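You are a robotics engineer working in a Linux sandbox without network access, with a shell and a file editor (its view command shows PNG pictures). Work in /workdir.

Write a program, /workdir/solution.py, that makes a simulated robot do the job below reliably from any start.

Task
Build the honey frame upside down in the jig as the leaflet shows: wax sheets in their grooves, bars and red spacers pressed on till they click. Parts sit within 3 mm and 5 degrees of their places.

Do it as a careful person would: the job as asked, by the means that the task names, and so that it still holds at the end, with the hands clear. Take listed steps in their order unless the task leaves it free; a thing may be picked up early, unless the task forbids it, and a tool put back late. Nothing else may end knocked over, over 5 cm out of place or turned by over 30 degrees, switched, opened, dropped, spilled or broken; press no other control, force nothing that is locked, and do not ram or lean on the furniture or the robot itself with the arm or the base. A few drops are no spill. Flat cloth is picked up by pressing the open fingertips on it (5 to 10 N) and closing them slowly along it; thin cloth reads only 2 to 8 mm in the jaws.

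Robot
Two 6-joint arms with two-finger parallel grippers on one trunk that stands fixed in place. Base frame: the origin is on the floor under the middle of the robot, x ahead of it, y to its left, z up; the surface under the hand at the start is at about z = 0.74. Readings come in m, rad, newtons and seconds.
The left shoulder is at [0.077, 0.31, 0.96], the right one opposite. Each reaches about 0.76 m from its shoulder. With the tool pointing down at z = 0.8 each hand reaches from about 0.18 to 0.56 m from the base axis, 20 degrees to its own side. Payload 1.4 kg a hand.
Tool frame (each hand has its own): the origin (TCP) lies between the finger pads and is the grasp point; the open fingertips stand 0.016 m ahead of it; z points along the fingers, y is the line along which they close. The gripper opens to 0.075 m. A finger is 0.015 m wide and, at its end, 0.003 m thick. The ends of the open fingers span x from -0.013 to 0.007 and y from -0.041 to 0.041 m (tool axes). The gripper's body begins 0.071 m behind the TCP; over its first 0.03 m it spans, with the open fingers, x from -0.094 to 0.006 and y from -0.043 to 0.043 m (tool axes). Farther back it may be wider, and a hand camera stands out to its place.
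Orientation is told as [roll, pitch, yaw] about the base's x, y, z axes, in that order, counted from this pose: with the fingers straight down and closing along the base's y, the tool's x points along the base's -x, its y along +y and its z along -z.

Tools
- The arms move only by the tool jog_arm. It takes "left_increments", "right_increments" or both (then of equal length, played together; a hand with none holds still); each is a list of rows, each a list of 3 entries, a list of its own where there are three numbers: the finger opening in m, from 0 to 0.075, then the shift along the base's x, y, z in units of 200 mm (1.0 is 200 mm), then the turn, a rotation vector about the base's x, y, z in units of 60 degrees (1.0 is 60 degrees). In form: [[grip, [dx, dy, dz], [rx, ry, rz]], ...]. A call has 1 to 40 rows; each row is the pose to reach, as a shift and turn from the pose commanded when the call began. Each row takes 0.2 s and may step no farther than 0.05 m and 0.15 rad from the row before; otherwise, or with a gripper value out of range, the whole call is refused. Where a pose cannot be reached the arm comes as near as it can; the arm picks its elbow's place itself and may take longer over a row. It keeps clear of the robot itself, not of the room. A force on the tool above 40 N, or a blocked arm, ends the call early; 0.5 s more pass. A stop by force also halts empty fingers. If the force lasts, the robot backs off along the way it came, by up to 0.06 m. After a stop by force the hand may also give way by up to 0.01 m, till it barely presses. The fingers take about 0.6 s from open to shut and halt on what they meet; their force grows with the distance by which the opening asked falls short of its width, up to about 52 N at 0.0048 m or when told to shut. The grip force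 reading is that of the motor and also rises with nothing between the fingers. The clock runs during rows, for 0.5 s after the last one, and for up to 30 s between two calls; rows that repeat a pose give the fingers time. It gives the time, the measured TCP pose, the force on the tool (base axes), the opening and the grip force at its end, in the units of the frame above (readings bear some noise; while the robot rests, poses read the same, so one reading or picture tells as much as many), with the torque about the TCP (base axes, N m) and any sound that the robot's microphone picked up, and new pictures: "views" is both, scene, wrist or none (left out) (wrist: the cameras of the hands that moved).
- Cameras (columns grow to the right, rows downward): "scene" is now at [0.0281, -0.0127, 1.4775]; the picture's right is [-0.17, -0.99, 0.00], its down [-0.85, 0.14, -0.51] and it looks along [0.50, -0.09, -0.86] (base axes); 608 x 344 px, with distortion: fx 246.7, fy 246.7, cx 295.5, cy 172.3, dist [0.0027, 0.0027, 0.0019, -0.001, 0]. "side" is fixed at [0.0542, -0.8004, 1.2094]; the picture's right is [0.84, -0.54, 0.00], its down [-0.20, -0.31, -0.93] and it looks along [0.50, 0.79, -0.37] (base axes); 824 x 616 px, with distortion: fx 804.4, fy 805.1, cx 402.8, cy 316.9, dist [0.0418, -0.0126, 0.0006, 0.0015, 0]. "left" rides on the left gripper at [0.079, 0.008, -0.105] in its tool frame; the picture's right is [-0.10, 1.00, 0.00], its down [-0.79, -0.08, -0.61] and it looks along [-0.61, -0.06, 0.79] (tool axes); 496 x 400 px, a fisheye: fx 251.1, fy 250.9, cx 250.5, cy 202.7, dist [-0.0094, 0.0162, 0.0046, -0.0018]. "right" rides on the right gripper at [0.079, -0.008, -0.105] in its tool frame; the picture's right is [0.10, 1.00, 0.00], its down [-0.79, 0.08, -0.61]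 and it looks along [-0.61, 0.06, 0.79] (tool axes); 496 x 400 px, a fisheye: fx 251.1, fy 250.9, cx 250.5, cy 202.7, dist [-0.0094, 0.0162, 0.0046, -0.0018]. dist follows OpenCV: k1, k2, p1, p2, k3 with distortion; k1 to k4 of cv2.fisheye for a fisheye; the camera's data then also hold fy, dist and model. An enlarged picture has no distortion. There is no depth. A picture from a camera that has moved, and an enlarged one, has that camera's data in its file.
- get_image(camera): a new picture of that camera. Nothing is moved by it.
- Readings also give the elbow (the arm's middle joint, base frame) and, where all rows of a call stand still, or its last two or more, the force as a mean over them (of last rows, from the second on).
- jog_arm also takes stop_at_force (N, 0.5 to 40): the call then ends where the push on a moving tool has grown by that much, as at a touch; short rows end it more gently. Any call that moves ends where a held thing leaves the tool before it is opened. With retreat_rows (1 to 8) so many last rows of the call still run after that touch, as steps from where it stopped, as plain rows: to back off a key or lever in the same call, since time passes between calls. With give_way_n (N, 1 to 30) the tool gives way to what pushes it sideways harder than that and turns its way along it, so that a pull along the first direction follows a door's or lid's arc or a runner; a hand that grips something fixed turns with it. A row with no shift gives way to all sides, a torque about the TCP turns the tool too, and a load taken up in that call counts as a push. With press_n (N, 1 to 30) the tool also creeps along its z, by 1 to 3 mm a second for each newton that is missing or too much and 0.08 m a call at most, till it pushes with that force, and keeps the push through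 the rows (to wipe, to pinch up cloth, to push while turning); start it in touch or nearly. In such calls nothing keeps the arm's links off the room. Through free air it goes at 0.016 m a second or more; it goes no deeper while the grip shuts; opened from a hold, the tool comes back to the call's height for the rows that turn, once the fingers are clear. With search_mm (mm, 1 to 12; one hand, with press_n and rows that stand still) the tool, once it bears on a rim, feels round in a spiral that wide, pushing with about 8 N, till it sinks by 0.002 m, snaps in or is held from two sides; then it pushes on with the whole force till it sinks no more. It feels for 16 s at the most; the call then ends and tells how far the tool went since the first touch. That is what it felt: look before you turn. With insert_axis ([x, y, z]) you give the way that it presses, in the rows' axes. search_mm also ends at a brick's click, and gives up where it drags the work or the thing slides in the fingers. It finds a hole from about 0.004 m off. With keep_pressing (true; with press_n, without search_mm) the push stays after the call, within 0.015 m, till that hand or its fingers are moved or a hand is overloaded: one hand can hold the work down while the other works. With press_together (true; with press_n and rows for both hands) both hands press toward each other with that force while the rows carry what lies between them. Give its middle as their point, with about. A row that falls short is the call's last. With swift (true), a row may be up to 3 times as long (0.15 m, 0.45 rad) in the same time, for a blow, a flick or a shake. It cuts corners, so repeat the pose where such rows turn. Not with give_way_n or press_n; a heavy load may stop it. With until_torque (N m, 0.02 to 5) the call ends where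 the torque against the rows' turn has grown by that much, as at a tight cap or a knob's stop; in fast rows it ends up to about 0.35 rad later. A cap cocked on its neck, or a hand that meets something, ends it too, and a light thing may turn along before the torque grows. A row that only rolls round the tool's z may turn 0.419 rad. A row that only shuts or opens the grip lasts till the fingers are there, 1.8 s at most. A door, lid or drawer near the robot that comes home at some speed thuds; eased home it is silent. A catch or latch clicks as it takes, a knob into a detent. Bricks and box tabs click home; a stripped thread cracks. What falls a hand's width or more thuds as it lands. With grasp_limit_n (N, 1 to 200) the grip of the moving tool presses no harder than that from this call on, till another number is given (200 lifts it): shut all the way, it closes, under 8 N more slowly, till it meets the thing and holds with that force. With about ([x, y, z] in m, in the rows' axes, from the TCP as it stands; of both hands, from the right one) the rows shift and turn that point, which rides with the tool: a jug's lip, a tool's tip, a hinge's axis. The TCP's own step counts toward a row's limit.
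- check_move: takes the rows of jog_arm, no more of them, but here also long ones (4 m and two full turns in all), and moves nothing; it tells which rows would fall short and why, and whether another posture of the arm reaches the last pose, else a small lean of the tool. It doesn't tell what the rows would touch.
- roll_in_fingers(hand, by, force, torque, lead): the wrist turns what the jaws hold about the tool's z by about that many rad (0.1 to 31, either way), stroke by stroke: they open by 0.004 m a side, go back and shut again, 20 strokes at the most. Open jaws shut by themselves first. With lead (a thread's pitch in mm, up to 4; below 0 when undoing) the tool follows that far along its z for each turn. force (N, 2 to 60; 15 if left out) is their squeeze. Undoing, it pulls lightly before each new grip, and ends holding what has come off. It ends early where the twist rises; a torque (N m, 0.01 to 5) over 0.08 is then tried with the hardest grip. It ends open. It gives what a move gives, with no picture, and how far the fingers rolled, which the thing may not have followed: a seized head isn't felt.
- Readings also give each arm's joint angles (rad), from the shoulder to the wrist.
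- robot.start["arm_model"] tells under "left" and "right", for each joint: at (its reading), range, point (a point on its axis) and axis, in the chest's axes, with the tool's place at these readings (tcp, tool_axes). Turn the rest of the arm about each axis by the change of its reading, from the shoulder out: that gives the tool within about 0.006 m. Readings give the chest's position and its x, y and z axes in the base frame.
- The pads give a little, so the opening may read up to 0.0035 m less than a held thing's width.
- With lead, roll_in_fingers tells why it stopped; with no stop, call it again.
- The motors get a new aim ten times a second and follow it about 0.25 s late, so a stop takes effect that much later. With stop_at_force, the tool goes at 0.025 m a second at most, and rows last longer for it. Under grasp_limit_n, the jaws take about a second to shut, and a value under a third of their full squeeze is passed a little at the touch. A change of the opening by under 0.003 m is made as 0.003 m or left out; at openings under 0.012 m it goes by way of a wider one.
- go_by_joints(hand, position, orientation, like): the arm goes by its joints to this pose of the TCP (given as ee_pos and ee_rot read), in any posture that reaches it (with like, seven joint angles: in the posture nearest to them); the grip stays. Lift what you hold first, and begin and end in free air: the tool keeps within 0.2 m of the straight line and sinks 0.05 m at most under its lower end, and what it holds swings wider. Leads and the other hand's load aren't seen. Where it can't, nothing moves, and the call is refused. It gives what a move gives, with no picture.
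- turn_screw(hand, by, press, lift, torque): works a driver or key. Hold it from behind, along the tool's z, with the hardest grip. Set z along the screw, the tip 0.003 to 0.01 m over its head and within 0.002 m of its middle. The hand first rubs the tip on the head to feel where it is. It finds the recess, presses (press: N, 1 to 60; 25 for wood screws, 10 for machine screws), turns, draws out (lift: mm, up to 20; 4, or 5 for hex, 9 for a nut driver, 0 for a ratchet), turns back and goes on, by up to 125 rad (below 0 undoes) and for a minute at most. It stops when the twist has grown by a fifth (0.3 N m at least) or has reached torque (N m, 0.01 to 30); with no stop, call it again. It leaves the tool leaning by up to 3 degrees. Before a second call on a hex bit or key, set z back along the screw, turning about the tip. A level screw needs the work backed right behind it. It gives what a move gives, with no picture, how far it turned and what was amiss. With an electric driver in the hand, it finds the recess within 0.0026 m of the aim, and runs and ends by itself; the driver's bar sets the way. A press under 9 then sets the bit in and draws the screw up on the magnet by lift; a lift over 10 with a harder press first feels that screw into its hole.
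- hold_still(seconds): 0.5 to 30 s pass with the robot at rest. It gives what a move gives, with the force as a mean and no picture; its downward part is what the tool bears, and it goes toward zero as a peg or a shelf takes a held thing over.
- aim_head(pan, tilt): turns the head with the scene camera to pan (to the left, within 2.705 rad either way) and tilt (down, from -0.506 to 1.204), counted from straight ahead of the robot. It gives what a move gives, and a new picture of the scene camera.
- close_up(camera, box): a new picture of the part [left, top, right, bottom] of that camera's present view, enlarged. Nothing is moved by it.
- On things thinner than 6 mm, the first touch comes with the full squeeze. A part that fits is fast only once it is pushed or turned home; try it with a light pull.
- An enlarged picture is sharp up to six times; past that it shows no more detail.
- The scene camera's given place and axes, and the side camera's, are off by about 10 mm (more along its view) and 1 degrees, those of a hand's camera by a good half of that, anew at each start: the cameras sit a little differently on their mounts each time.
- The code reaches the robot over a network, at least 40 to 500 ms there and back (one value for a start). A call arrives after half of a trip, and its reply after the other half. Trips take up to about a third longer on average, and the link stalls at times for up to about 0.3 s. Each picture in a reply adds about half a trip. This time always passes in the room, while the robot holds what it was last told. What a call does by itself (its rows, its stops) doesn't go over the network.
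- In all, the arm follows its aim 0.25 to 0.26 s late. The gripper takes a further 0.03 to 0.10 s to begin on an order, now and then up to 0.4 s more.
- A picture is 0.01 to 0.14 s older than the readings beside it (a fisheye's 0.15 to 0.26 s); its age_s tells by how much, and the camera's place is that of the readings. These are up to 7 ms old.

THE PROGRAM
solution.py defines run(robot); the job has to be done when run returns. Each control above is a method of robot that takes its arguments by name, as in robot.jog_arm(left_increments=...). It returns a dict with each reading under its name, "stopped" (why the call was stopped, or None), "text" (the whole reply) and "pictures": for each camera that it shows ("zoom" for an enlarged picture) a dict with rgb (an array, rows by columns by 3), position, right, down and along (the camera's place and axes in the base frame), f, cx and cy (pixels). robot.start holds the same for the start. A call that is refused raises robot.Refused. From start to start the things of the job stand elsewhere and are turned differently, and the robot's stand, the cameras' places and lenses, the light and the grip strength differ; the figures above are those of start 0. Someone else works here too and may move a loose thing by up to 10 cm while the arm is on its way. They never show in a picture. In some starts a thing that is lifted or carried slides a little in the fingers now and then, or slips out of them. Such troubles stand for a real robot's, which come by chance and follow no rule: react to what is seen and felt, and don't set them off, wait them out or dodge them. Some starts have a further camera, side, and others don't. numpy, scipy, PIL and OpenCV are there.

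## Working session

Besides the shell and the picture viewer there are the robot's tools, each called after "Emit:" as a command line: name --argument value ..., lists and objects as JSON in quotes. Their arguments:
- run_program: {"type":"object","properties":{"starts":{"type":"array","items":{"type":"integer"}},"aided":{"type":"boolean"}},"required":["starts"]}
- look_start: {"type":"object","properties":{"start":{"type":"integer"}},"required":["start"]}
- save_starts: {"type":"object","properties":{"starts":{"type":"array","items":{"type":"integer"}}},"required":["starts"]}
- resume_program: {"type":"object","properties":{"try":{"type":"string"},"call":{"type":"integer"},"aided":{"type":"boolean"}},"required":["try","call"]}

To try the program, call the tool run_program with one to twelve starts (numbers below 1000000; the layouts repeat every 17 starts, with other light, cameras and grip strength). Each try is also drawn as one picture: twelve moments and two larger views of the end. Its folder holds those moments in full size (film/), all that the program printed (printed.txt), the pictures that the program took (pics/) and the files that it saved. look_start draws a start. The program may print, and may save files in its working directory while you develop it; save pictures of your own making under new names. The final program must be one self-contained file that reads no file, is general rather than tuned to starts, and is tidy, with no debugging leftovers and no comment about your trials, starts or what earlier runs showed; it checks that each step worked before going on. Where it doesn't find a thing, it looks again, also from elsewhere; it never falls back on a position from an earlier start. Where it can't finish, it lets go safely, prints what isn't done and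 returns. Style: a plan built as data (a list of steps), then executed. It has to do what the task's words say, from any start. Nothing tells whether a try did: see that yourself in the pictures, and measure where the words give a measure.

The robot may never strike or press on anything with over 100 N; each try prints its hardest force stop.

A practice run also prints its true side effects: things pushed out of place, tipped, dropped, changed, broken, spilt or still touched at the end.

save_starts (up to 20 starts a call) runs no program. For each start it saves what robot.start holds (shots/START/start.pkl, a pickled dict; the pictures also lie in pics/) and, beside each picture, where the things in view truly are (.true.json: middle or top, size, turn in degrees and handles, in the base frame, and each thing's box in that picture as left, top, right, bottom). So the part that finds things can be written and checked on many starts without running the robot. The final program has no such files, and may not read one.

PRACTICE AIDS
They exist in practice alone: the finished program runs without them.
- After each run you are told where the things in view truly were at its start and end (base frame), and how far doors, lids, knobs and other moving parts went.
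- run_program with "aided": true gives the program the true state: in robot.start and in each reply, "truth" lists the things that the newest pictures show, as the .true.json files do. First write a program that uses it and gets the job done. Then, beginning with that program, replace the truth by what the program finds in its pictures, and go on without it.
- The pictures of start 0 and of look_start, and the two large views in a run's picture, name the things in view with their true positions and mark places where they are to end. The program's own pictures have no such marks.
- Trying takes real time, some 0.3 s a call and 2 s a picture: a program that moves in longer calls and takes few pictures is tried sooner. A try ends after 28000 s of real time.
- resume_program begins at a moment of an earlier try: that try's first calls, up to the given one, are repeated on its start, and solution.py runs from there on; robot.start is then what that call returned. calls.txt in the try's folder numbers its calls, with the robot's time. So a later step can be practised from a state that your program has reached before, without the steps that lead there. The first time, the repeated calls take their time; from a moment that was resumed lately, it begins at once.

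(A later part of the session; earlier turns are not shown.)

```bash
cd /workdir && cat src/g_find.py src/h_cell.py
```

```text
# ---------------------------------------------------------------- finding things on the table

CELL = 3 * MM
GRID = np.stack(np.meshgrid(np.arange(0.2, 0.9, CELL), np.arange(-0.66, 0.66, CELL), indexing="ij"), -1)


class Overhead:
    """What a view shows of the level plane at height z, leaving out what known bodies hide."""

    def __init__(self, view, z, bodies):
        points = np.dstack([GRID, np.full(GRID.shape[:2], z)]).reshape(-1, 3)
        uv, inside = view.project(points)
        rays = unit(points - view.T[:3, 3])
        bare = np.isin(cast(view.T[:3, 3], rays, bodies)[1], (MATERIALS.index("table"), UNKNOWN))
        self.seen = (inside & bare).reshape(GRID.shape[:2])
        self.tints = tint(view.colours(uv.reshape(GRID.shape)))
        usual = self.seen & (GRID[..., 0] < 0.7) & (np.abs(GRID[..., 1]) < 0.5)
        if usual.any():
            self.tints -= np.median(self.tints[usual], axis=0)

    def likeness(self, material):
        off = (self.tints - LOOKS[material]) / (0.35, 0.12 + 0.2 * LOOKS[material][1], 0.13)
        return (np.exp(-0.5 * (off ** 2).sum(2)) * self.seen).astype(np.float32)

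    def bare(self, points):
        """Whether nothing but table is seen under the points."""
        cells = tuple(np.clip(np.rint((points[:, :2] - GRID[0, 0]) / CELL).astype(int), 0, np.array(GRID.shape[:2]) - 1).T)
        return np.mean(self.seen[cells] & (self.likeness("table")[cells] < 0.1)) < 0.2

    def patches(self, material, width, length, yaws, count):
        """The likeliest places (x, y, yaw) of an oblong of that material, its length along y at yaw 0."""
        likeness = self.likeness(material)
        half = int((np.hypot(width, length) / 2 + 0.02) / CELL)
        a, b = np.mgrid[-half:half + 1, -half:half + 1] * CELL
        scores = []
        for yaw in yaws:
            out = np.maximum(np.abs(a * np.cos(yaw) + b * np.sin(yaw)) - width / 2,
                             np.abs(b * np.cos(yaw) - a * np.sin(yaw)) - length / 2)
            inner, rim = out < 0, (out > CELL) & (out < 4 * CELL)
            scores.append(cv2.filter2D(likeness, -1, (inner / inner.sum() - rim / rim.sum()).astype(np.float32),
                                       borderType=cv2.BORDER_CONSTANT))
        best, yaw_at = np.max(scores, 0), np.asarray(yaws)[np.argmax(scores, 0)]
        found = []
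        while len(found) < count and best.max() > 0.08:
            k = np.unravel_index(best.argmax(), best.shape)
            found.append((*GRID[k], yaw_at[k]))
            a, b = np.moveaxis(GRID - GRID[k], -1, 0)
            c, s = np.cos(yaw_at[k]), np.sin(yaw_at[k])
            best[(np.abs(a * c + b * s) < width) & (np.abs(b * c - a * s) < 0.6 * length + 0.01)] = 0
        return found

    def backdrop(self):
        """Slabs that lean back from the feet of whatever stands at the far side, such as the leaflet."""
        other = (self.seen & (self.likeness("table") < 0.25) & (GRID[..., 0] > 0.62)).astype(np.uint8)
        solid = cv2.morphologyEx(other, cv2.MORPH_OPEN, np.ones((17, 17), np.uint8))
        slabs = []
        for k in range(0, solid.shape[1] - 10, 10):
            rows = np.flatnonzero(solid[:, k:k + 10].any(1))
            if len(rows):
                slabs.append(Body("backdrop", [box((0, 100), (0, 30), (-50, 290), "unknown")],
                                  pose((*GRID[rows[0], k], TABLE_Z), turn(Y * 15 * DEG))))
        return slabs


# ---------------------------------------------------------------- the workplace as the robot knows it

TRUNK = Body("trunk", [box((-200, 60), (-190, 190), (0, 900), "unknown")], pose(Z * TABLE_Z))
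WALL = [box((-400, 600), (625, 700), (0, 900), "unknown")]
UNSEEN = Body("unseen", [box((220, 900), (-700, 700), (0, 160), "unknown")], pose(Z * TABLE_Z))


def aimed(spot, azimuths, tilts, rolls, distance):
    """Tool poses that point at spot from that distance, leaning from straight down (all angles in degrees)."""
    turns = Rotation.from_euler("ZYZ", [(a, -t, r - a) for a in azimuths for t in tilts for r in rolls], degrees=True)
    poses = np.tile(pose(spot), (len(turns), 1, 1))
    poses[:, :3, :3] = turns.as_matrix() @ DOWN
    return poses @ pose(-Z * distance)


@dataclass
class Guess:
    odds: float
    strays: dict
    freedoms: dict
    ratings: dict
    found: list
    poses: dict


class Cell:
    """Knows where things are, looks at them, and moves the arms between them."""

    def __init__(self, robot):
        self.robot = robot
        self.head = Head(robot)
        self.arms = [Arm(robot, "left", 1), Arm(robot, "right", -1)]
        self.bench, self.table, self.backdrop, self.parts = None, None, [UNSEEN], []

    def other(self, arm):
        return self.arms[arm is self.arms[0]]

    def bodies(self):
        hands = [body for arm in self.arms for body in (*arm.fingers.values(), arm.palm, *arm.links)]
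        return [self.bench] * (self.bench is not None) + self.parts + hands

    def room(self, arm, without=(), alone=False):
        """All that the arm has to keep clear of; if alone, the other arm is taken to give way unless it holds a part."""
        other, parts = self.other(arm), [part for part in self.parts if part is not arm.held and part not in without]
        return Room([TRUNK] + [self.bench] * (self.bench is not None) + self.backdrop + parts,
                    None if alone and not other.held else other.bulk() + (0, 0, 0, 0.008 if other.held else 0.02))

    def holder(self, part):
        return next((arm for arm in self.arms if arm.held is part), None)

    # ------------------------------------------------------------ moving

    def passable(self, arm, room, a, b, ends, margin):
        """Whether the way from posture a to b keeps clear; near the route's ends it may be as tight as they are."""
        length, done = np.abs(b - a) @ vec(0.55, 0.55, 0.45, 0.3, 0.25, 0.22) + 1e-9, 0.0
        while done < length:
            q = a + (b - a) * done / length
            p = arm.tool(q)[:3, 3]
            need = min([margin] + [least - 3 * MM + 0.12 * np.linalg.norm(p - end) for end, least in ends])
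            free = arm.clearance(room, q, laden=True, enough=0.08)
            if free < need:
                return False
            done += max(2 * (free - need), 0.015)
        return True

    def route(self, arm, goal, margin=0.022):
        """Postures by way of which the arm gets to the goal clear of everything."""
        room = self.room(arm)
        nodes = [arm.q, goal]
        ends = [(arm.tool(q)[:3, 3], arm.clearance(room, q, laden=True)) for q in nodes]
        for q in nodes[:2]:
            T = arm.tool(q)
            nodes += [arm.joints(shifted(T, shift)) for far in (0.04, 0.08, 0.14, 0.2)
                      for shift in (Z * far, -T[:3, 2] * far, (Z - X) * far * 0.7)]
        for part in DICE.random(50):
            q = nodes[0] + (goal - nodes[0]) * part + DICE.normal(size=6) * 0.25
            nodes.append(q - DICE.random() * vec(0, 0.7, 0.3, 0, 0, 0))
        nodes = np.array(nodes[:2] + [q for q in nodes[2:] if slack(q) > 0.03
                                      and arm.clearance(room, q, laden=True) > min(margin, *(e[1] for e in ends))])
        costs, proven = cdist(nodes, nodes, w=(3, 3, 2, 1, 1, 0.5)) + 0.15, set()
        for _ in range(250):
            before = dijkstra(costs, indices=1, return_predecessors=True)[1]
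            way = [0]
            while before[way[-1]] >= 0:
                way.append(before[way[-1]])
            if way[-1] != 1:
                break
            for i, j in zip(way, way[1:]):
                if (i, j) not in proven and not self.passable(arm, room, nodes[i], nodes[j], ends, margin):
                    costs[i, j] = costs[j, i] = 0
                    break
                proven.add((i, j))
            else:
                return nodes[way[1:]]
        return None

    def go(self, arm, T):
        """Takes the tool to pose T."""
        if slack(arm.joints(T)) < 0:
            raise Trouble(f"the {arm.name} arm cannot reach there")
        self.assume(arm, arm.joints(T))

    def assume(self, arm, goal):
        """Takes the arm to a posture; the other arm makes way if need be."""
        other, rooms = self.other(arm), [self.room(arm, alone=alone) for alone in (False, True)]
        hindered = np.subtract(*(arm.clearance(room, goal, laden=True) for room in rooms)) < 0
        way = None if hindered else self.route(arm, goal)
        if way is None and not self.parked(other) and not other.held:
            retreat = self.route(other, self.rest(other))
            if retreat is not None:
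                other.travel(retreat)
        for margin in (0.022, 0.022, 0.012):
            way = self.route(arm, goal, margin) if way is None else way
        if way is None:
            raise Trouble(f"no clear way for the {arm.name} arm")
        arm.travel(way, 0.7 if arm.held else 1.0)

    @staticmethod
    def rest(arm):
        return joints_for(arm.side, pose((0.24, 0.42 * arm.side, 1.0), turn(Z * 0.6 * arm.side) @ DOWN))

    def parked(self, arm):
        return np.abs(arm.q - self.rest(arm)).max() < 0.1

    def park(self, arm):
        if not self.parked(arm):
            self.assume(arm, self.rest(arm))

    # ------------------------------------------------------------ looking

    def look(self, shots, doubts):
        """Fits the cameras and the doubted parts to the shots (camera, view); gives how well each part was found.

        Whatever fits badly may be farther off than was thought, but only if all the pictures together bear that out.
        """
        shots = [(camera, view) for camera, view in shots if view]
        for camera, view in shots:
            view.T = camera.eye()
        before = {thing: thing.T for thing in self.bodies() + [view for _, view in shots]}
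        best = self.guess(shots, doubts, before, {})
        for thing, mm in itertools.product([*self.arms, *doubts], (3, 8)):
            if best.ratings.get(thing, 1) < 0.55:
                best = max(best, self.guess(shots, doubts, before, {**best.strays, thing: mm}), key=lambda guess: guess.odds)
        found = {part: best.ratings[part] for part in doubts if part in best.found}
        for thing, T in (best.poses if len(found) == len(doubts) else before).items():
            thing.T = T
        if len(found) < len(doubts):
            return self.look(shots, {part: doubts[part] for part in found}) if found else {}
        for camera in (self.head, *self.arms):
            if camera in best.freedoms:
                camera.learn(best.freedoms[camera])
        return found

    def guess(self, shots, doubts, before, strays):
        """One fit of all the cameras and doubted parts, in which some of them may have strayed by some mm."""
        for thing, T in before.items():
            thing.T = T
        views, bodies, freedoms, ratings, adrift = [view for _, view in shots], self.bodies(), {}, {}, []
        known = [self.bench] + [part for part in self.parts if part not in doubts and not self.holder(part)]
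        for camera in dict.fromkeys([camera for camera, _ in shots] + [arm for arm in self.arms if arm.held]):
            own = [view for taker, view in shots if taker is camera]
            freedoms[camera] = freedom = camera.freedom(own, strays.get(camera, 0.3))
            if sum(len(group.uv) for group in edge_groups(own, known, bodies, 7.0)) > 25:
                ratings[camera] = matched(fit(own, known, bodies, [freedom]))
            if own and ratings.get(camera, 0) < 0.35:
                freedom.undo()
                adrift.append(freedom)
        for part, basis in doubts.items():
            pivot = apply(self.holder(part).T, Z * PAD) if self.holder(part) else part.middle()
            freedoms[part] = Freedom([part], pivot, basis, self.doubt_about(part, strays.get(part, 0)) * (part in strays))
            fit(views, [part], bodies, [freedoms[part]] + adrift)
        marks = [body for body in known if body is self.bench or body.seated]
        groups = fit(views, marks + list(doubts), bodies, list(freedoms.values()), wide=False)
        ratings.update({part: agreement(groups, part) for part in doubts})
        odds = evidence(groups) - sum(f.used @ f.used for f in freedoms.values()) / 2 - sum(2 + mm / 2 for mm in strays.values())
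        found = [part for part in doubts if matched([g for g in groups if g.body is part]) > (0.2 if self.holder(part) else 0.3)]
        return Guess(odds, strays, freedoms, ratings, found, {thing: thing.T for thing in before})

    def doubt_about(self, part, mm):
        """How a part may be off, give or take some mm: it stays flat against the pads, the table or its rack."""
        if self.holder(part):
            return turned(self.holder(part).T, doubt((mm, 0.1 * mm, mm), (0.15 * mm, mm, 0.15 * mm)))
        if part.seated:
            return doubt(0.4 * mm, 0.4 * mm)
        return doubt(mm, 0.6 * mm) if apply(part.T, part.rim)[:, 2].min() > TABLE_Z + 0.015 else part.kind.loose(mm)

    def watch(self, part, cameras, basis):
        """Looks at a part, at a long one also at each end, and fits its pose; tells how well it was found, 0 if not at all."""
        shots = []
        for camera, spot in itertools.product(cameras, apply(part.T, part.spots)):
            if not any(taker is camera and view and view.shows(spot) for taker, view in shots):
                shots.append((camera, camera.close_up(spot, 0.1 if part.long else max(0.085, 1.3 * part.radius))))
        return self.look(shots, {part: basis}).get(part, 0)

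    def sees(self, eye, points, ignoring=()):
        """The share of the points that nothing hides from eye."""
        offsets = np.atleast_2d(points) - eye
        far = cast(eye, unit(offsets), [body for body in self.bodies() if body not in ignoring])[0]
        return np.mean(far > np.linalg.norm(offsets, axis=1) - 6 * MM)

    def vantage(self, arm, points, distance, facing=None):
        """A tool pose from which the arm's camera sees the points well, or None; it looks along facing if it can."""
        poses = np.vstack([aimed(np.mean(points, 0), range(-120, 121, 20), (25, 45, 60, 75), range(-120, 121, 30), far)
                           for far in (distance, distance + 0.06)])
        qs = arm.joints(poses)
        sights = unit(np.mean(points, 0) - (poses @ arm.lens)[:, :3, 3])
        costs = 0.05 * np.linalg.norm(qs - arm.q, axis=1) + np.arange(len(qs)) // (len(qs) // 2) * 0.15
        costs += DICE.random(len(qs)) * 0.1 + (0 if facing is None else 1 - np.abs(sights @ facing))
        room, own, best = self.room(arm), [*arm.carried(), *arm.links], (np.inf, None)
        for k in sorted(np.flatnonzero(slack(qs) > 0.08), key=lambda k: costs[k])[:400]:
            if costs[k] >= best[0]:
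                break
            if arm.clearance(room, qs[k]) > 0.03:
                hidden = 1 - self.sees((poses[k] @ arm.lens)[:3, 3], points, own)
                best = min(best, (costs[k] + 1.5 * hidden, poses[k]), key=lambda option: option[0])
        return best[1]

    # ------------------------------------------------------------ getting to know the place

    def find_lens(self, arm):
        """Works out how the hand's camera sits from how it sees the fingers."""
        shots, groups = [], []
        for opening in (WIDE_OPEN, 0.02):
            arm.set_opening(opening)
            hand = [Body(body.name, body.pieces, body.T) for body in arm.carried()]
            shots.append((arm.enlarged((110, 120, 390, 400)), hand))
        freedom = Freedom([view for view, _ in shots], arm.eye()[:3, 3], turned(arm.T, doubt((6, 4, 7), 0.5)))
        for reach, widths in ((70, (4, 3)), (10, (2.5, 1.5)), (7, (1.2, 0.9, 0.8))):
            groups = [group for view, hand in shots for group in edge_groups([view], hand[:2], hand)]
            for group in groups:
                group.measure(reach)
            if reach > 10:
                search(groups, [freedom], reach)
            settle(groups, [freedom], widths)
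        arm.lens = inverse(arm.T) @ freedom.motion @ arm.eye()
        return groups

    def table_view(self):
        """The head's picture of the whole work area."""
        self.head.whole.T = self.head.eye()
        uv = self.head.whole.project([(x, y, TABLE_Z) for x, y in ((0.26, -0.5), (0.26, 0.5), (0.85, -0.5), (0.85, 0.5))])[0]
        return self.head.enlarged(np.clip(np.r_[uv.min(0) - 8, uv.max(0) + 8], 0, np.tile(self.head.whole.size, 2)))

    def find_bench(self, view):
        """Finds the jig; the racks stand beside it with their parts."""
        for x, y, yaw in Overhead(view, TABLE_Z + 0.015, self.bodies()).patches("jig", 0.07, 0.464, np.arange(-45, 45, 3) * DEG, 3):
            bench = Body("bench", BENCH, pose((x, y, TABLE_Z), turn(Z * yaw)), compact=False)
            parts = [Part(kind, bench.T @ T) for kind, T in RACKED]
            view.T = self.head.eye()
            stand = Freedom([bench, *parts], bench.T[:3, 3], doubt((8, 8, 0), (0, 0, 2)))
            camera = self.head.freedom([view])
            groups = fit([view], [bench, *parts], [bench, *parts] + self.bodies(), [stand, camera])
            if agreement(groups, bench) > 0.25:
                self.head.learn(camera)
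                self.bench, self.parts = bench, parts
                return groups
        raise Trouble("the jig is not to be seen")

    def find(self, kind, view):
        """The loose part of that kind that best explains something new in the head's view, or None."""
        bodies, (low, high) = self.bodies(), Part(kind, np.eye(4)).bounds
        width, length, height = high - low
        overhead, best = Overhead(view, TABLE_Z + 0.6 * height, bodies), (0.3, None)
        yaws = np.arange(-90, 90, 2 if length > 0.1 else 10) * DEG
        for x, y, yaw in overhead.patches(kind.pieces[0].material, width + 0.2 * height, length, yaws, 3):
            if best[0] > 0.6 or x > 0.78 or abs(y - self.bench.T[1, 3]) > 0.6:
                continue
            near = self.head.close_up(vec(x, y, TABLE_Z), 0.3 * length + 0.03)
            for rise in (0, 0.01)[:1 + (kind is BOTTOM)]:
                spot = vec(x, y, TABLE_Z)
                part = Part(kind, pose(spot + (view.T[:3, 3] - spot) * rise / (view.T[2, 3] - TABLE_Z), turn(Z * yaw)))
                groups = fit([near], [part], bodies + [part], [Freedom([part], part.middle(), kind.loose(5))])
                best = max(best, (agreement(groups, part), part), key=lambda option: option[0])
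        return best[1]

    def survey(self):
        for arm in self.arms:
            self.go(arm, pose((0.29, 0.39 * arm.side, 0.98), turn(Z * 0.3 * arm.side) @ turn(Y * 0.15) @ DOWN))
            self.find_lens(arm)
            self.park(arm)
        self.head.aim(0.0, 0.92)
        view = self.table_view()
        self.find_bench(view)
        for kind in (TOP, BOTTOM, RED, RED):
            part = self.find(kind, view)
            self.parts += [part] * (part is not None)
        self.table = Overhead(view, TABLE_Z, self.bodies())
        self.backdrop = self.table.backdrop() + [Body("wall", WALL, self.bench.T)]
        for arm in self.arms:
            for y, facing in ((0.05, None), (0.2, unit(vec(1, arm.side, -1)))):
                spot = apply(self.bench.T, (0.04, y * arm.side, 0.02))
                self.go(arm, self.vantage(arm, [spot], 0.2, facing))
                bars = {part: part.kind.loose(2) for part in self.parts if part.kind in (TOP, BOTTOM)}
                self.look([(arm, arm.close_up(spot, 0.2))], bars)
            self.park(arm)
```

```bash
cd /workdir && cat src/i_hold.py src/j_work.py
```

```text
# ---------------------------------------------------------------- choosing how to hold a part

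@dataclass(eq=False)
class Berth:
    """A pose in which a part lies or is to lie, and how high it has to be lifted to be free there."""
    T: np.ndarray
    entry: float
    final: bool = False
    aloft: bool = False          # it goes from one hand to the other here
    taker: np.ndarray = None     # the room which that other hand needs


@dataclass(eq=False)
class Hold:
    arm: Arm
    tool: np.ndarray     # the tool's pose in the part's frame
    width: float
    cost: float


DETOUR = 1.1    # the price of changing the hold on the way
REGRIP = 1.2    # the price of having to take hold anew to press a part home


class Holds:
    """Many ways to hold a part that lies at T, as tool poses in its frame, with a width and a price for each.

    The pads may meet it askew; once lifted it lies flat against them, and the tool has the settled pose.
    """

    def __init__(self, part, T, skewed=True):
        up, options = T[2, :3], []
        skews = [(0, 0)] + skewed * {RED: [(twist, 0) for twist in both_ways(10, 20)], SIDE: [], WAX: []}.get(
            part.kind, [(0, skew) for skew in both_ways(6, 11, 15, 18, 21, 24, 27)])
        angles = np.array([(*skew, lean) for skew in skews for lean in range(-95, 96, 5)]) * DEG
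        for (point, axis, width), sign in itertools.product(part.kind.holds, BOTH):
            if abs(axis @ up) > 0.5:
                continue
            close = sign * axis
            down = unit(close * (close @ up) - up)
            tools, settled = np.tile(pose(vec(*point) * MM), (2, len(angles), 1, 1))
            for poses, turns in ((tools, angles), (settled, angles * Z)):
                poses[:, :3, :3] = np.c_[np.cross(close, down), close, down] @ Rotation.from_euler("ZXY", turns).as_matrix()
            tips = np.array([(x, y * (width / 2 + 2), 16 - PAD / MM, 1000) for x in (-4.1, 7) for y in BOTH]) * MM
            rise = np.maximum(TABLE_Z + 1.5 * MM - ((T @ tools)[:, 2] @ tips.T).min(1), 0)[:, None] * up
            tools[:, :3, 3] += rise
            settled[:, :3, 3] += rise
            options.append((tools @ pose(-Z * PAD), settled @ pose(-Z * PAD), np.full(len(angles), width * MM),
                            1.5 * np.abs(angles[:, :2]).sum(1) + 12 * angles[:, 1] ** 4 + 0.1 * angles[:, 2] ** 2))
        self.tools, self.settled, self.widths, self.prices = map(np.concatenate, zip(*options))
        self.pads = (self.tools @ (0, 0, PAD, 1))[:, :3]

    def reach(self, arm, source, berth):
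        """For each hold, the price of reaching it at the source and at the berth."""
        return (tightness(arm, source.T @ self.tools, source),
                np.min([tightness(arm, berth.T @ twin @ self.settled, berth) for twin in TWINS], axis=0))


def holds_between(part, source, berth):
    if source.aloft:
        holds = Holds(part, berth.T, skewed=False)
        holds.prices += 4 * (part.bounds[1][2] - holds.pads[:, 2])
    else:
        holds = Holds(part, source.T)
    holds.prices += 2 * np.linalg.norm(np.cross(holds.pads - part.centre, source.T[2, :3]), axis=1)
    return holds


def tightness(arm, T, berth):
    """The price of tool poses for being near the joints' ends, in a berth and above it; fine work needs more room."""
    least = np.minimum(slack(arm.joints(T)), slack(arm.joints(shifted(T, Z * (berth.entry + 0.012)))))
    lack = np.maximum((0.27 if berth.final or berth.aloft else 0.17) - least, 0)
    return np.where(least < 0.03, np.inf, 16 * lack ** 2 + 6 * np.maximum(lack - 0.11, 0))


def nearness(free):
    return np.inf if free < 4 * MM else 60 * max(0.009 - free, 0)


def crowding(arm, room, T, opening):
    """The price of a tool pose for being near things."""
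    return nearness(arm.clearance(room, arm.joints(T), opening, enough=0.02, grace=8 * MM))


def weakness(arm, T, point, newtons):
    """The price of pushing down at a point with the tool at T, which the soft wrist joints may not manage."""
    effort = newtons / arm.might(arm.joints(T), point)
    return 0.35 * effort + 5 * max(effort - 0.85, 0)


def letting_go(arm, room, part, tool, width, berth):
    """The price of the best way to bring a part so held into a berth, and the pose in which it is then let go."""
    best = np.inf, None
    for twin in TWINS:
        end = berth.T @ twin
        price = tightness(arm, end @ tool, berth)
        if berth.final and part.kind.presses and price < best[0]:
            price += min(weakness(arm, end @ tool, apply(end, (tool @ (0, 0, PAD, 1))[:3] * (1, 1, 0)), part.kind.newtons), REGRIP)
        if berth.taker is not None and price < best[0]:
            price += nearness(apart(hand_balls(end @ tool, width + 0.014), berth.taker) - 0.012)
        for short in np.arange(0, 0.071 if part.kind is WAX and berth.final else 0.001, 0.01):
            if price + 8 * short < best[0]:
                cost = price + 8 * short + crowding(arm, room, shifted(end @ tool, Z * short), width + 0.012)
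                best = min(best, (cost, shifted(end, Z * short)), key=lambda option: option[0])
    return best


def cheapest(cell, arms, part, T, holds, bounds, sequel, limit=np.inf):
    """The hold on a part at T that costs least with what follows.

    bounds(arm) gives the cost of reaching each hold, and one that its sequel cannot beat.
    """
    itself, best = Room([Body("part", part.pieces)]), None
    for arm in arms:
        room, (first, least) = cell.room(arm, without=[part], alone=True), bounds(arm)
        first = first + holds.prices
        for k in np.argsort(first + least)[:800]:
            tool, width = holds.tools[k], holds.widths[k]
            if first[k] + least[k] >= limit:
                break
            if itself.clearance(np.c_[apply(tool, HAND_BALLS[:, :3]), HAND_BALLS[:, 3]], floor=-np.inf) < 0.012:
                continue
            cost = first[k] + crowding(arm, room, T @ tool, width + 0.022)
            cost += sequel(arm, holds.settled[k], width) if cost + least[k] < limit else np.inf
            if cost < limit:
                best, limit = Hold(arm, tool, width, cost), cost
    return best


def hold_to_carry(cell, arms, part, source, berth, limit=np.inf):
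    """The best hold by which one of the arms takes the part from the source (None: its hand) to the berth, or None."""
    rooms = {arm: cell.room(arm, without=[part], alone=True) for arm in arms}
    for room in rooms.values():
        room.balls = None

    def sequel(arm, tool, width):
        return letting_go(arm, rooms[arm], part, tool, width, berth)[0]

    if source is None:
        arm = cell.holder(part)
        cost = sequel(arm, inverse(arm.grip), arm.width) if arm in arms else np.inf
        return Hold(arm, inverse(arm.grip), arm.width, cost) if cost < limit else None
    holds = holds_between(part, source, berth)
    return cheapest(cell, arms, part, source.T, holds, lambda arm: holds.reach(arm, source, berth), sequel, limit)


def hold_to_press(cell, part, point):
    """The best hold by which to push a point of the part down, or None."""
    holds, seat = Holds(part, part.T, skewed=False), Berth(part.T, 0.01, final=True)
    holds.prices += 12 * np.linalg.norm((holds.pads - point)[:, :2], axis=1)
    return cheapest(cell, cell.arms, part, part.T, holds,
                    lambda arm: (tightness(arm, part.T @ holds.tools, seat), np.zeros(len(holds.tools))),
                    lambda arm, tool, width: 2 * weakness(arm, part.T @ tool, apply(part.T, tool[:3, 3] * (1, 1, 0)), part.kind.newtons))


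def where_it_lies(cell, part):
    room = Room([cell.bench] + [other for other in cell.parts if other is not part])
    free = (rise for rise in np.arange(0.008, 0.14, 0.004) if room.clearance(part.balls(shifted(part.T, Z * rise))) > 3 * MM)
    return Berth(part.T, next(free, 0.14))


def stops_for(cell, part):
    """Berths on the free table in front of the jig, and in the air above it."""
    room, stops = Room([cell.bench] + [other for other in cell.parts if other is not part]), []
    for x, y, yaw in itertools.product((-90, -130), range(-300, 301, 60), {RED: range(0, 180, 30), TOP: (0,), BOTTOM: (0,)}.get(part.kind, ())):
        T = cell.bench.T @ place(x, y, 0) @ pose(R=turn(Z * yaw * DEG))
        if room.clearance(part.balls(T), floor=-np.inf) > 0.035 and cell.table.bare(apply(T, part.rim)):
            stops.append(Berth(T, 0.004))
    attitudes = [turn(Z * yaw * DEG) @ turn(lean * 30 * DEG) for yaw in range(0, 180, 45)
                 for lean in (0 * X, *both_ways(X, Y))] * (part.kind in (SIDE, WAX))
    for middle, R in itertools.product([vec(0.34, y, z) for y in (-0.07, 0, 0.07) for z in (0.87, 0.93)], attitudes):
        T = pose(middle - R @ part.centre, R)
        if room.clearance(part.balls(T)) > 0.03:
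            stops.append(Berth(T, 0.0, aloft=True))
    return stops


def least_costs(cell, part, source, berth):
    """For each arm, a cost that no hold from source to berth can beat."""
    if source is None:
        return np.array([0 if arm.held is part else np.inf for arm in cell.arms])
    holds = holds_between(part, source, berth)
    return np.array([(holds.prices + sum(holds.reach(arm, source, berth))).min() for arm in cell.arms])


def next_leg(cell, part, source, seat):
    """Where to take the part next on its way to its seat, and by which hold; it changes hands between if that helps."""
    hold = hold_to_carry(cell, cell.arms, part, source, seat)
    best, limit, relays = (seat, hold), hold.cost - DETOUR if hold else 6.0, []
    for stop in stops_for(cell, part) if limit > 0 else ():
        first, onward = least_costs(cell, part, source, stop), least_costs(cell, part, stop, seat)
        relays += [(first[i] + onward[j], first[i], stop, cell.arms[i], cell.arms[j])
                   for i, j in itertools.product((0, 1), (0, 1)) if i != j or not stop.aloft]
    for least, least_first, stop, giver, taker in sorted(relays, key=lambda option: option[0]):
        if least >= limit:
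            break
        onward = hold_to_carry(cell, [taker], part, stop, seat, limit - least_first)
        if onward and stop.aloft:
            stop = Berth(stop.T, 0.0, aloft=True, taker=hand_balls(stop.T @ onward.tool, onward.width + 0.022))
        first = onward and hold_to_carry(cell, [giver], part, source, stop, limit - onward.cost)
        if first:
            best, limit = (stop, first), first.cost + onward.cost - 0.15
    if best[1] is None:
        raise Trouble(f"no hand can bring the {part.name} to its place")
    return best


# ---------------------------------------------------------------- handling parts

class Hands(Cell):
    """Takes parts up, sets them down and presses them home."""

    def expect(self, part, cameras, basis):
        if not self.watch(part, cameras, basis):
            raise Trouble(f"the {part.name} is not seen where it should be")

    def expect_held(self, arm, cameras, wide=1.0, settling=np.zeros(3)):
        if not arm.holding():
            raise Trouble(f"the {arm.held.name} has left the fingers")
        self.expect(arm.held, cameras, np.c_[turned(arm.T, doubt((2, 0.8, 2), (1, 2, 1)) * wide), np.r_[0, 0, 0, settling]])

    def observers(self, arm, points, facing):
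        """Brings the other hand's camera to bear on the points; gives all the cameras that are of use."""
        other = self.other(arm)
        T = self.vantage(other, points, 0.13, facing)
        way = None if T is None else self.route(other, other.joints(T))
        if way is None:
            return [arm, self.head]
        other.travel(way)
        return [other, arm, self.head]

    def way_out(self, arm, part, T):
        """The best straight shift that takes the open hand from pose T clear of the part."""
        itself, room, best = Room([part]), self.room(arm, without=[part], alone=True), (-np.inf, None)
        for way in (Z, unit(Z - T[:3, 2]), -T[:3, 2], unit(Z - 0.4 * T[:3, 2]), unit(Z + 0.3 * T[:3, 2])):
            far = 0.025
            while far < 0.15 and itself.clearance(hand_balls(shifted(T, way * far), 0.0)) < 0.014:
                far += 0.005
            path = np.array([shifted(T, way * d) for d in np.linspace(0.005, far, 6)])
            qs = arm.joints(path)
            free = np.array([min(arm.clearance(room, q, arm.opening, enough=0.015, grace=8 * MM),
                                 itself.clearance(hand_balls(U, arm.opening), floor=-np.inf) + 5 * MM) for q, U in zip(qs, path)])
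            merit = free.min() + free.mean() - 0.1 * far + 0.3 * min(slack(qs).min() - 0.05, 0)
            best = max(best, (merit, way * far), key=lambda option: option[0])
        return best[1]

    def grasp(self, part, hold):
        arm = hold.arm
        arm.opening = hold.width + 0.022
        back = self.way_out(arm, part, part.T @ hold.tool)
        self.go(arm, shifted(part.T @ hold.tool, back))
        for mm in (3, 1, 1):
            self.expect(part, [arm, self.head], self.doubt_about(part, mm))
            hover = shifted(part.T @ hold.tool, back)
            miss = arm.miss(hover)
            if miss > 0.025:
                raise Trouble(f"the {part.name} has been moved")
            if miss > 3 * MM:
                arm.steady(hover, 3 * MM, 2)
            if miss < 8 * MM:
                break
        T = part.T @ hold.tool
        grounded = part.kind is not RED and hand_balls(T, hold.width)[:, 2].min() < TABLE_Z + 4 * MM
        near = shifted(T, Z * 4 * MM * grounded)
        arm.slide(near, 0.03)
        arm.steady(near, 1.5 * MM, 4, 0.2 if grounded else 0.6)
        if arm.miss(near) > 4 * MM:
            raise Trouble(f"the hand does not get to the {part.name}")
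        if grounded:    # the fingertips rest on the table as they shut, to get as much of a low bar as they can
            for arm.opening in (hold.width + 0.014, hold.width + 0.008):
                arm.slide(T, force=-4.5 * Z, tremor=1.0, linger=7)
        arm.set_opening(0.0, grasp_limit_n=40)
        if not max(hold.width - 0.004, 0.6 * MM) < arm.width < hold.width + 0.006:
            raise Trouble(f"the {part.name} is not between the fingers")
        arm.held, arm.grip, arm.clasp = part, inverse(arm.T) @ part.T, arm.width

    def let_go(self, arm):
        """Opens the hand and draws it away from what is nearest."""
        part = arm.held or min(self.parts, key=lambda near: Room([near]).distances(arm.T[None, :3, 3]).min())
        arm.held = None
        arm.set_opening(min(max(arm.width + 0.014, arm.opening), WIDE_OPEN))
        arm.withdraw(self.way_out(arm, part, arm.T))

    def bring(self, arm, T, speed=0.008, point=(0, 0, 0), **options):
        """Slides the held part to pose T."""
        arm.slide(T @ inverse(arm.grip), speed, point=apply(T, point), **options)

    def lift(self, arm, entry):
        """Lifts the held part free, upon which it tends to lie flat against the pads."""
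        arm.withdraw(Z * (entry + 0.012))
        normal = arm.grip[:3, np.abs(arm.grip[1, :3]).argmax()]
        settling = np.cross(normal * np.sign(normal[1]), Y)
        arm.grip = screw(np.r_[0, 0, 0, 0.75 * settling], Z * PAD) @ arm.grip
        arm.arrange()
        self.expect_held(arm, [arm, self.head], 1.5, 0.3 * arm.T[:3, :3] @ settling)

    def end_pose(self, arm, berth):
        end = letting_go(arm, self.room(arm, alone=True), arm.held, inverse(arm.grip), arm.width, berth)[1]
        if end is None:
            raise Trouble(f"the {arm.held.name} cannot be brought there as it is held")
        return end

    def hand_over(self, giver, meeting, seat):
        """Passes the held part to the other hand, which takes it as the seat needs."""
        part = giver.held
        self.go(giver, self.end_pose(giver, meeting) @ inverse(giver.grip))
        self.expect_held(giver, [giver, self.head])
        hold = hold_to_carry(self, [self.other(giver)], part, Berth(part.T, 0.0, aloft=True), seat)
        if hold is None:
            raise Trouble(f"the other hand cannot take the {part.name} over")
        self.grasp(part, hold)
        self.let_go(giver)
        self.expect_held(hold.arm, [*self.arms, self.head])

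    def line_up(self, arm, target, cameras, tolerance):
        """Brings the held part to the target pose by sight."""
        for wide in (1.0, 0.3, 0.3, 0.3):
            self.expect_held(arm, cameras, wide)
            miss = arm.miss(target @ inverse(arm.grip))
            if miss < tolerance:
                break
            arm.steady(target @ inverse(arm.grip), tolerance)
            if miss < 2 * tolerance and wide < 1:
                break

    def sink(self, arm, end, entry):
        """Feels the held part down towards the pose end, pushing a little where it sticks; gives the height left."""
        height, newtons = arm.held.T[2, 3] - end[2, 3], 0.0
        while height > 1.0 * MM and newtons < 3:
            step = min(0.02 if 0.022 < height < entry - 0.026 else 0.007, height)
            goal = shifted(end, Z * (height - step))
            self.bring(arm, goal, 0.008 + step / 3, tremor=0.7, force=-newtons * Z, linger=4)
            height, before = arm.held.T[2, 3] - end[2, 3], height
            if before - height < 0.3 * step:
                astray = arm.held.kind is WAX and arm.miss(goal @ inverse(arm.grip), 0) > 3.5 * MM
                newtons += 1.2 if height > 2.5 * MM and not astray else 3
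        return height

    def put(self, arm, berth):
        """Brings the held part into a berth and keeps hold of it; gives the cameras that look on."""
        part, end = arm.held, self.end_pose(arm, berth)
        entry = berth.entry - (end - berth.T)[2, 3]
        hover = leaning = shifted(end, Z * (entry + 0.005))
        notched, tight = part.kind is SIDE and berth.final, berth.final or part.kind in (SIDE, WAX)
        if notched:
            wall = self.bench.T[:3, 1] * (1 if apply(inverse(self.bench.T), end[:3, 3])[1] < -0.05 else -1)
            leaning = screw(np.r_[0, 0, 0, np.cross(Z, wall) * 4 * DEG], hover[:3, 3] + wall * 4.5 * MM) @ hover
            hover = shifted(leaning, -wall * 3 * MM)
        self.go(arm, shifted(hover, Z * 0.012) @ inverse(arm.grip))
        points = apply(shifted(end, Z * entry), part.feet)
        cameras = self.observers(arm, points, (end @ inverse(arm.grip))[:3, 1]) if tight else [arm, self.head]
        for _ in range(4):
            self.line_up(arm, hover, cameras, (part.kind.play if tight else 4) * MM)
            if notched:
                self.bring(arm, shifted(hover, -Z * 0.007), tremor=0.5)
                self.bring(arm, shifted(leaning, -Z * 0.009), tremor=0.7, force=0.7 * wall - Z, linger=6)
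            if self.sink(arm, end, entry) < 4 * MM:
                return cameras
            self.bring(arm, shifted(hover, Z * 0.004), 0.02, tremor=0.5)
        raise Trouble(f"the {part.name} does not go in")

    def press(self, arm, clicks):
        """Pushes the held part down, harder and harder, till that many joints have clicked in all."""
        T, point = arm.held.T, apply(inverse(arm.grip), Z * PAD) * (1, 1, 0)
        with contextlib.suppress(Blocked):
            for newtons in (7, 13, 17, 21, 25, 29):
                if self.clicks() >= clicks or arm.give(Z * newtons, apply(T, point)) > 0.12:
                    break
                self.bring(arm, T, point=point, force=-Z * newtons, tremor=0.4, linger=3)
        self.bring(arm, T, point=point, linger=4)

    def clicks(self):
        return sum(arm.clicks for arm in self.arms)
```

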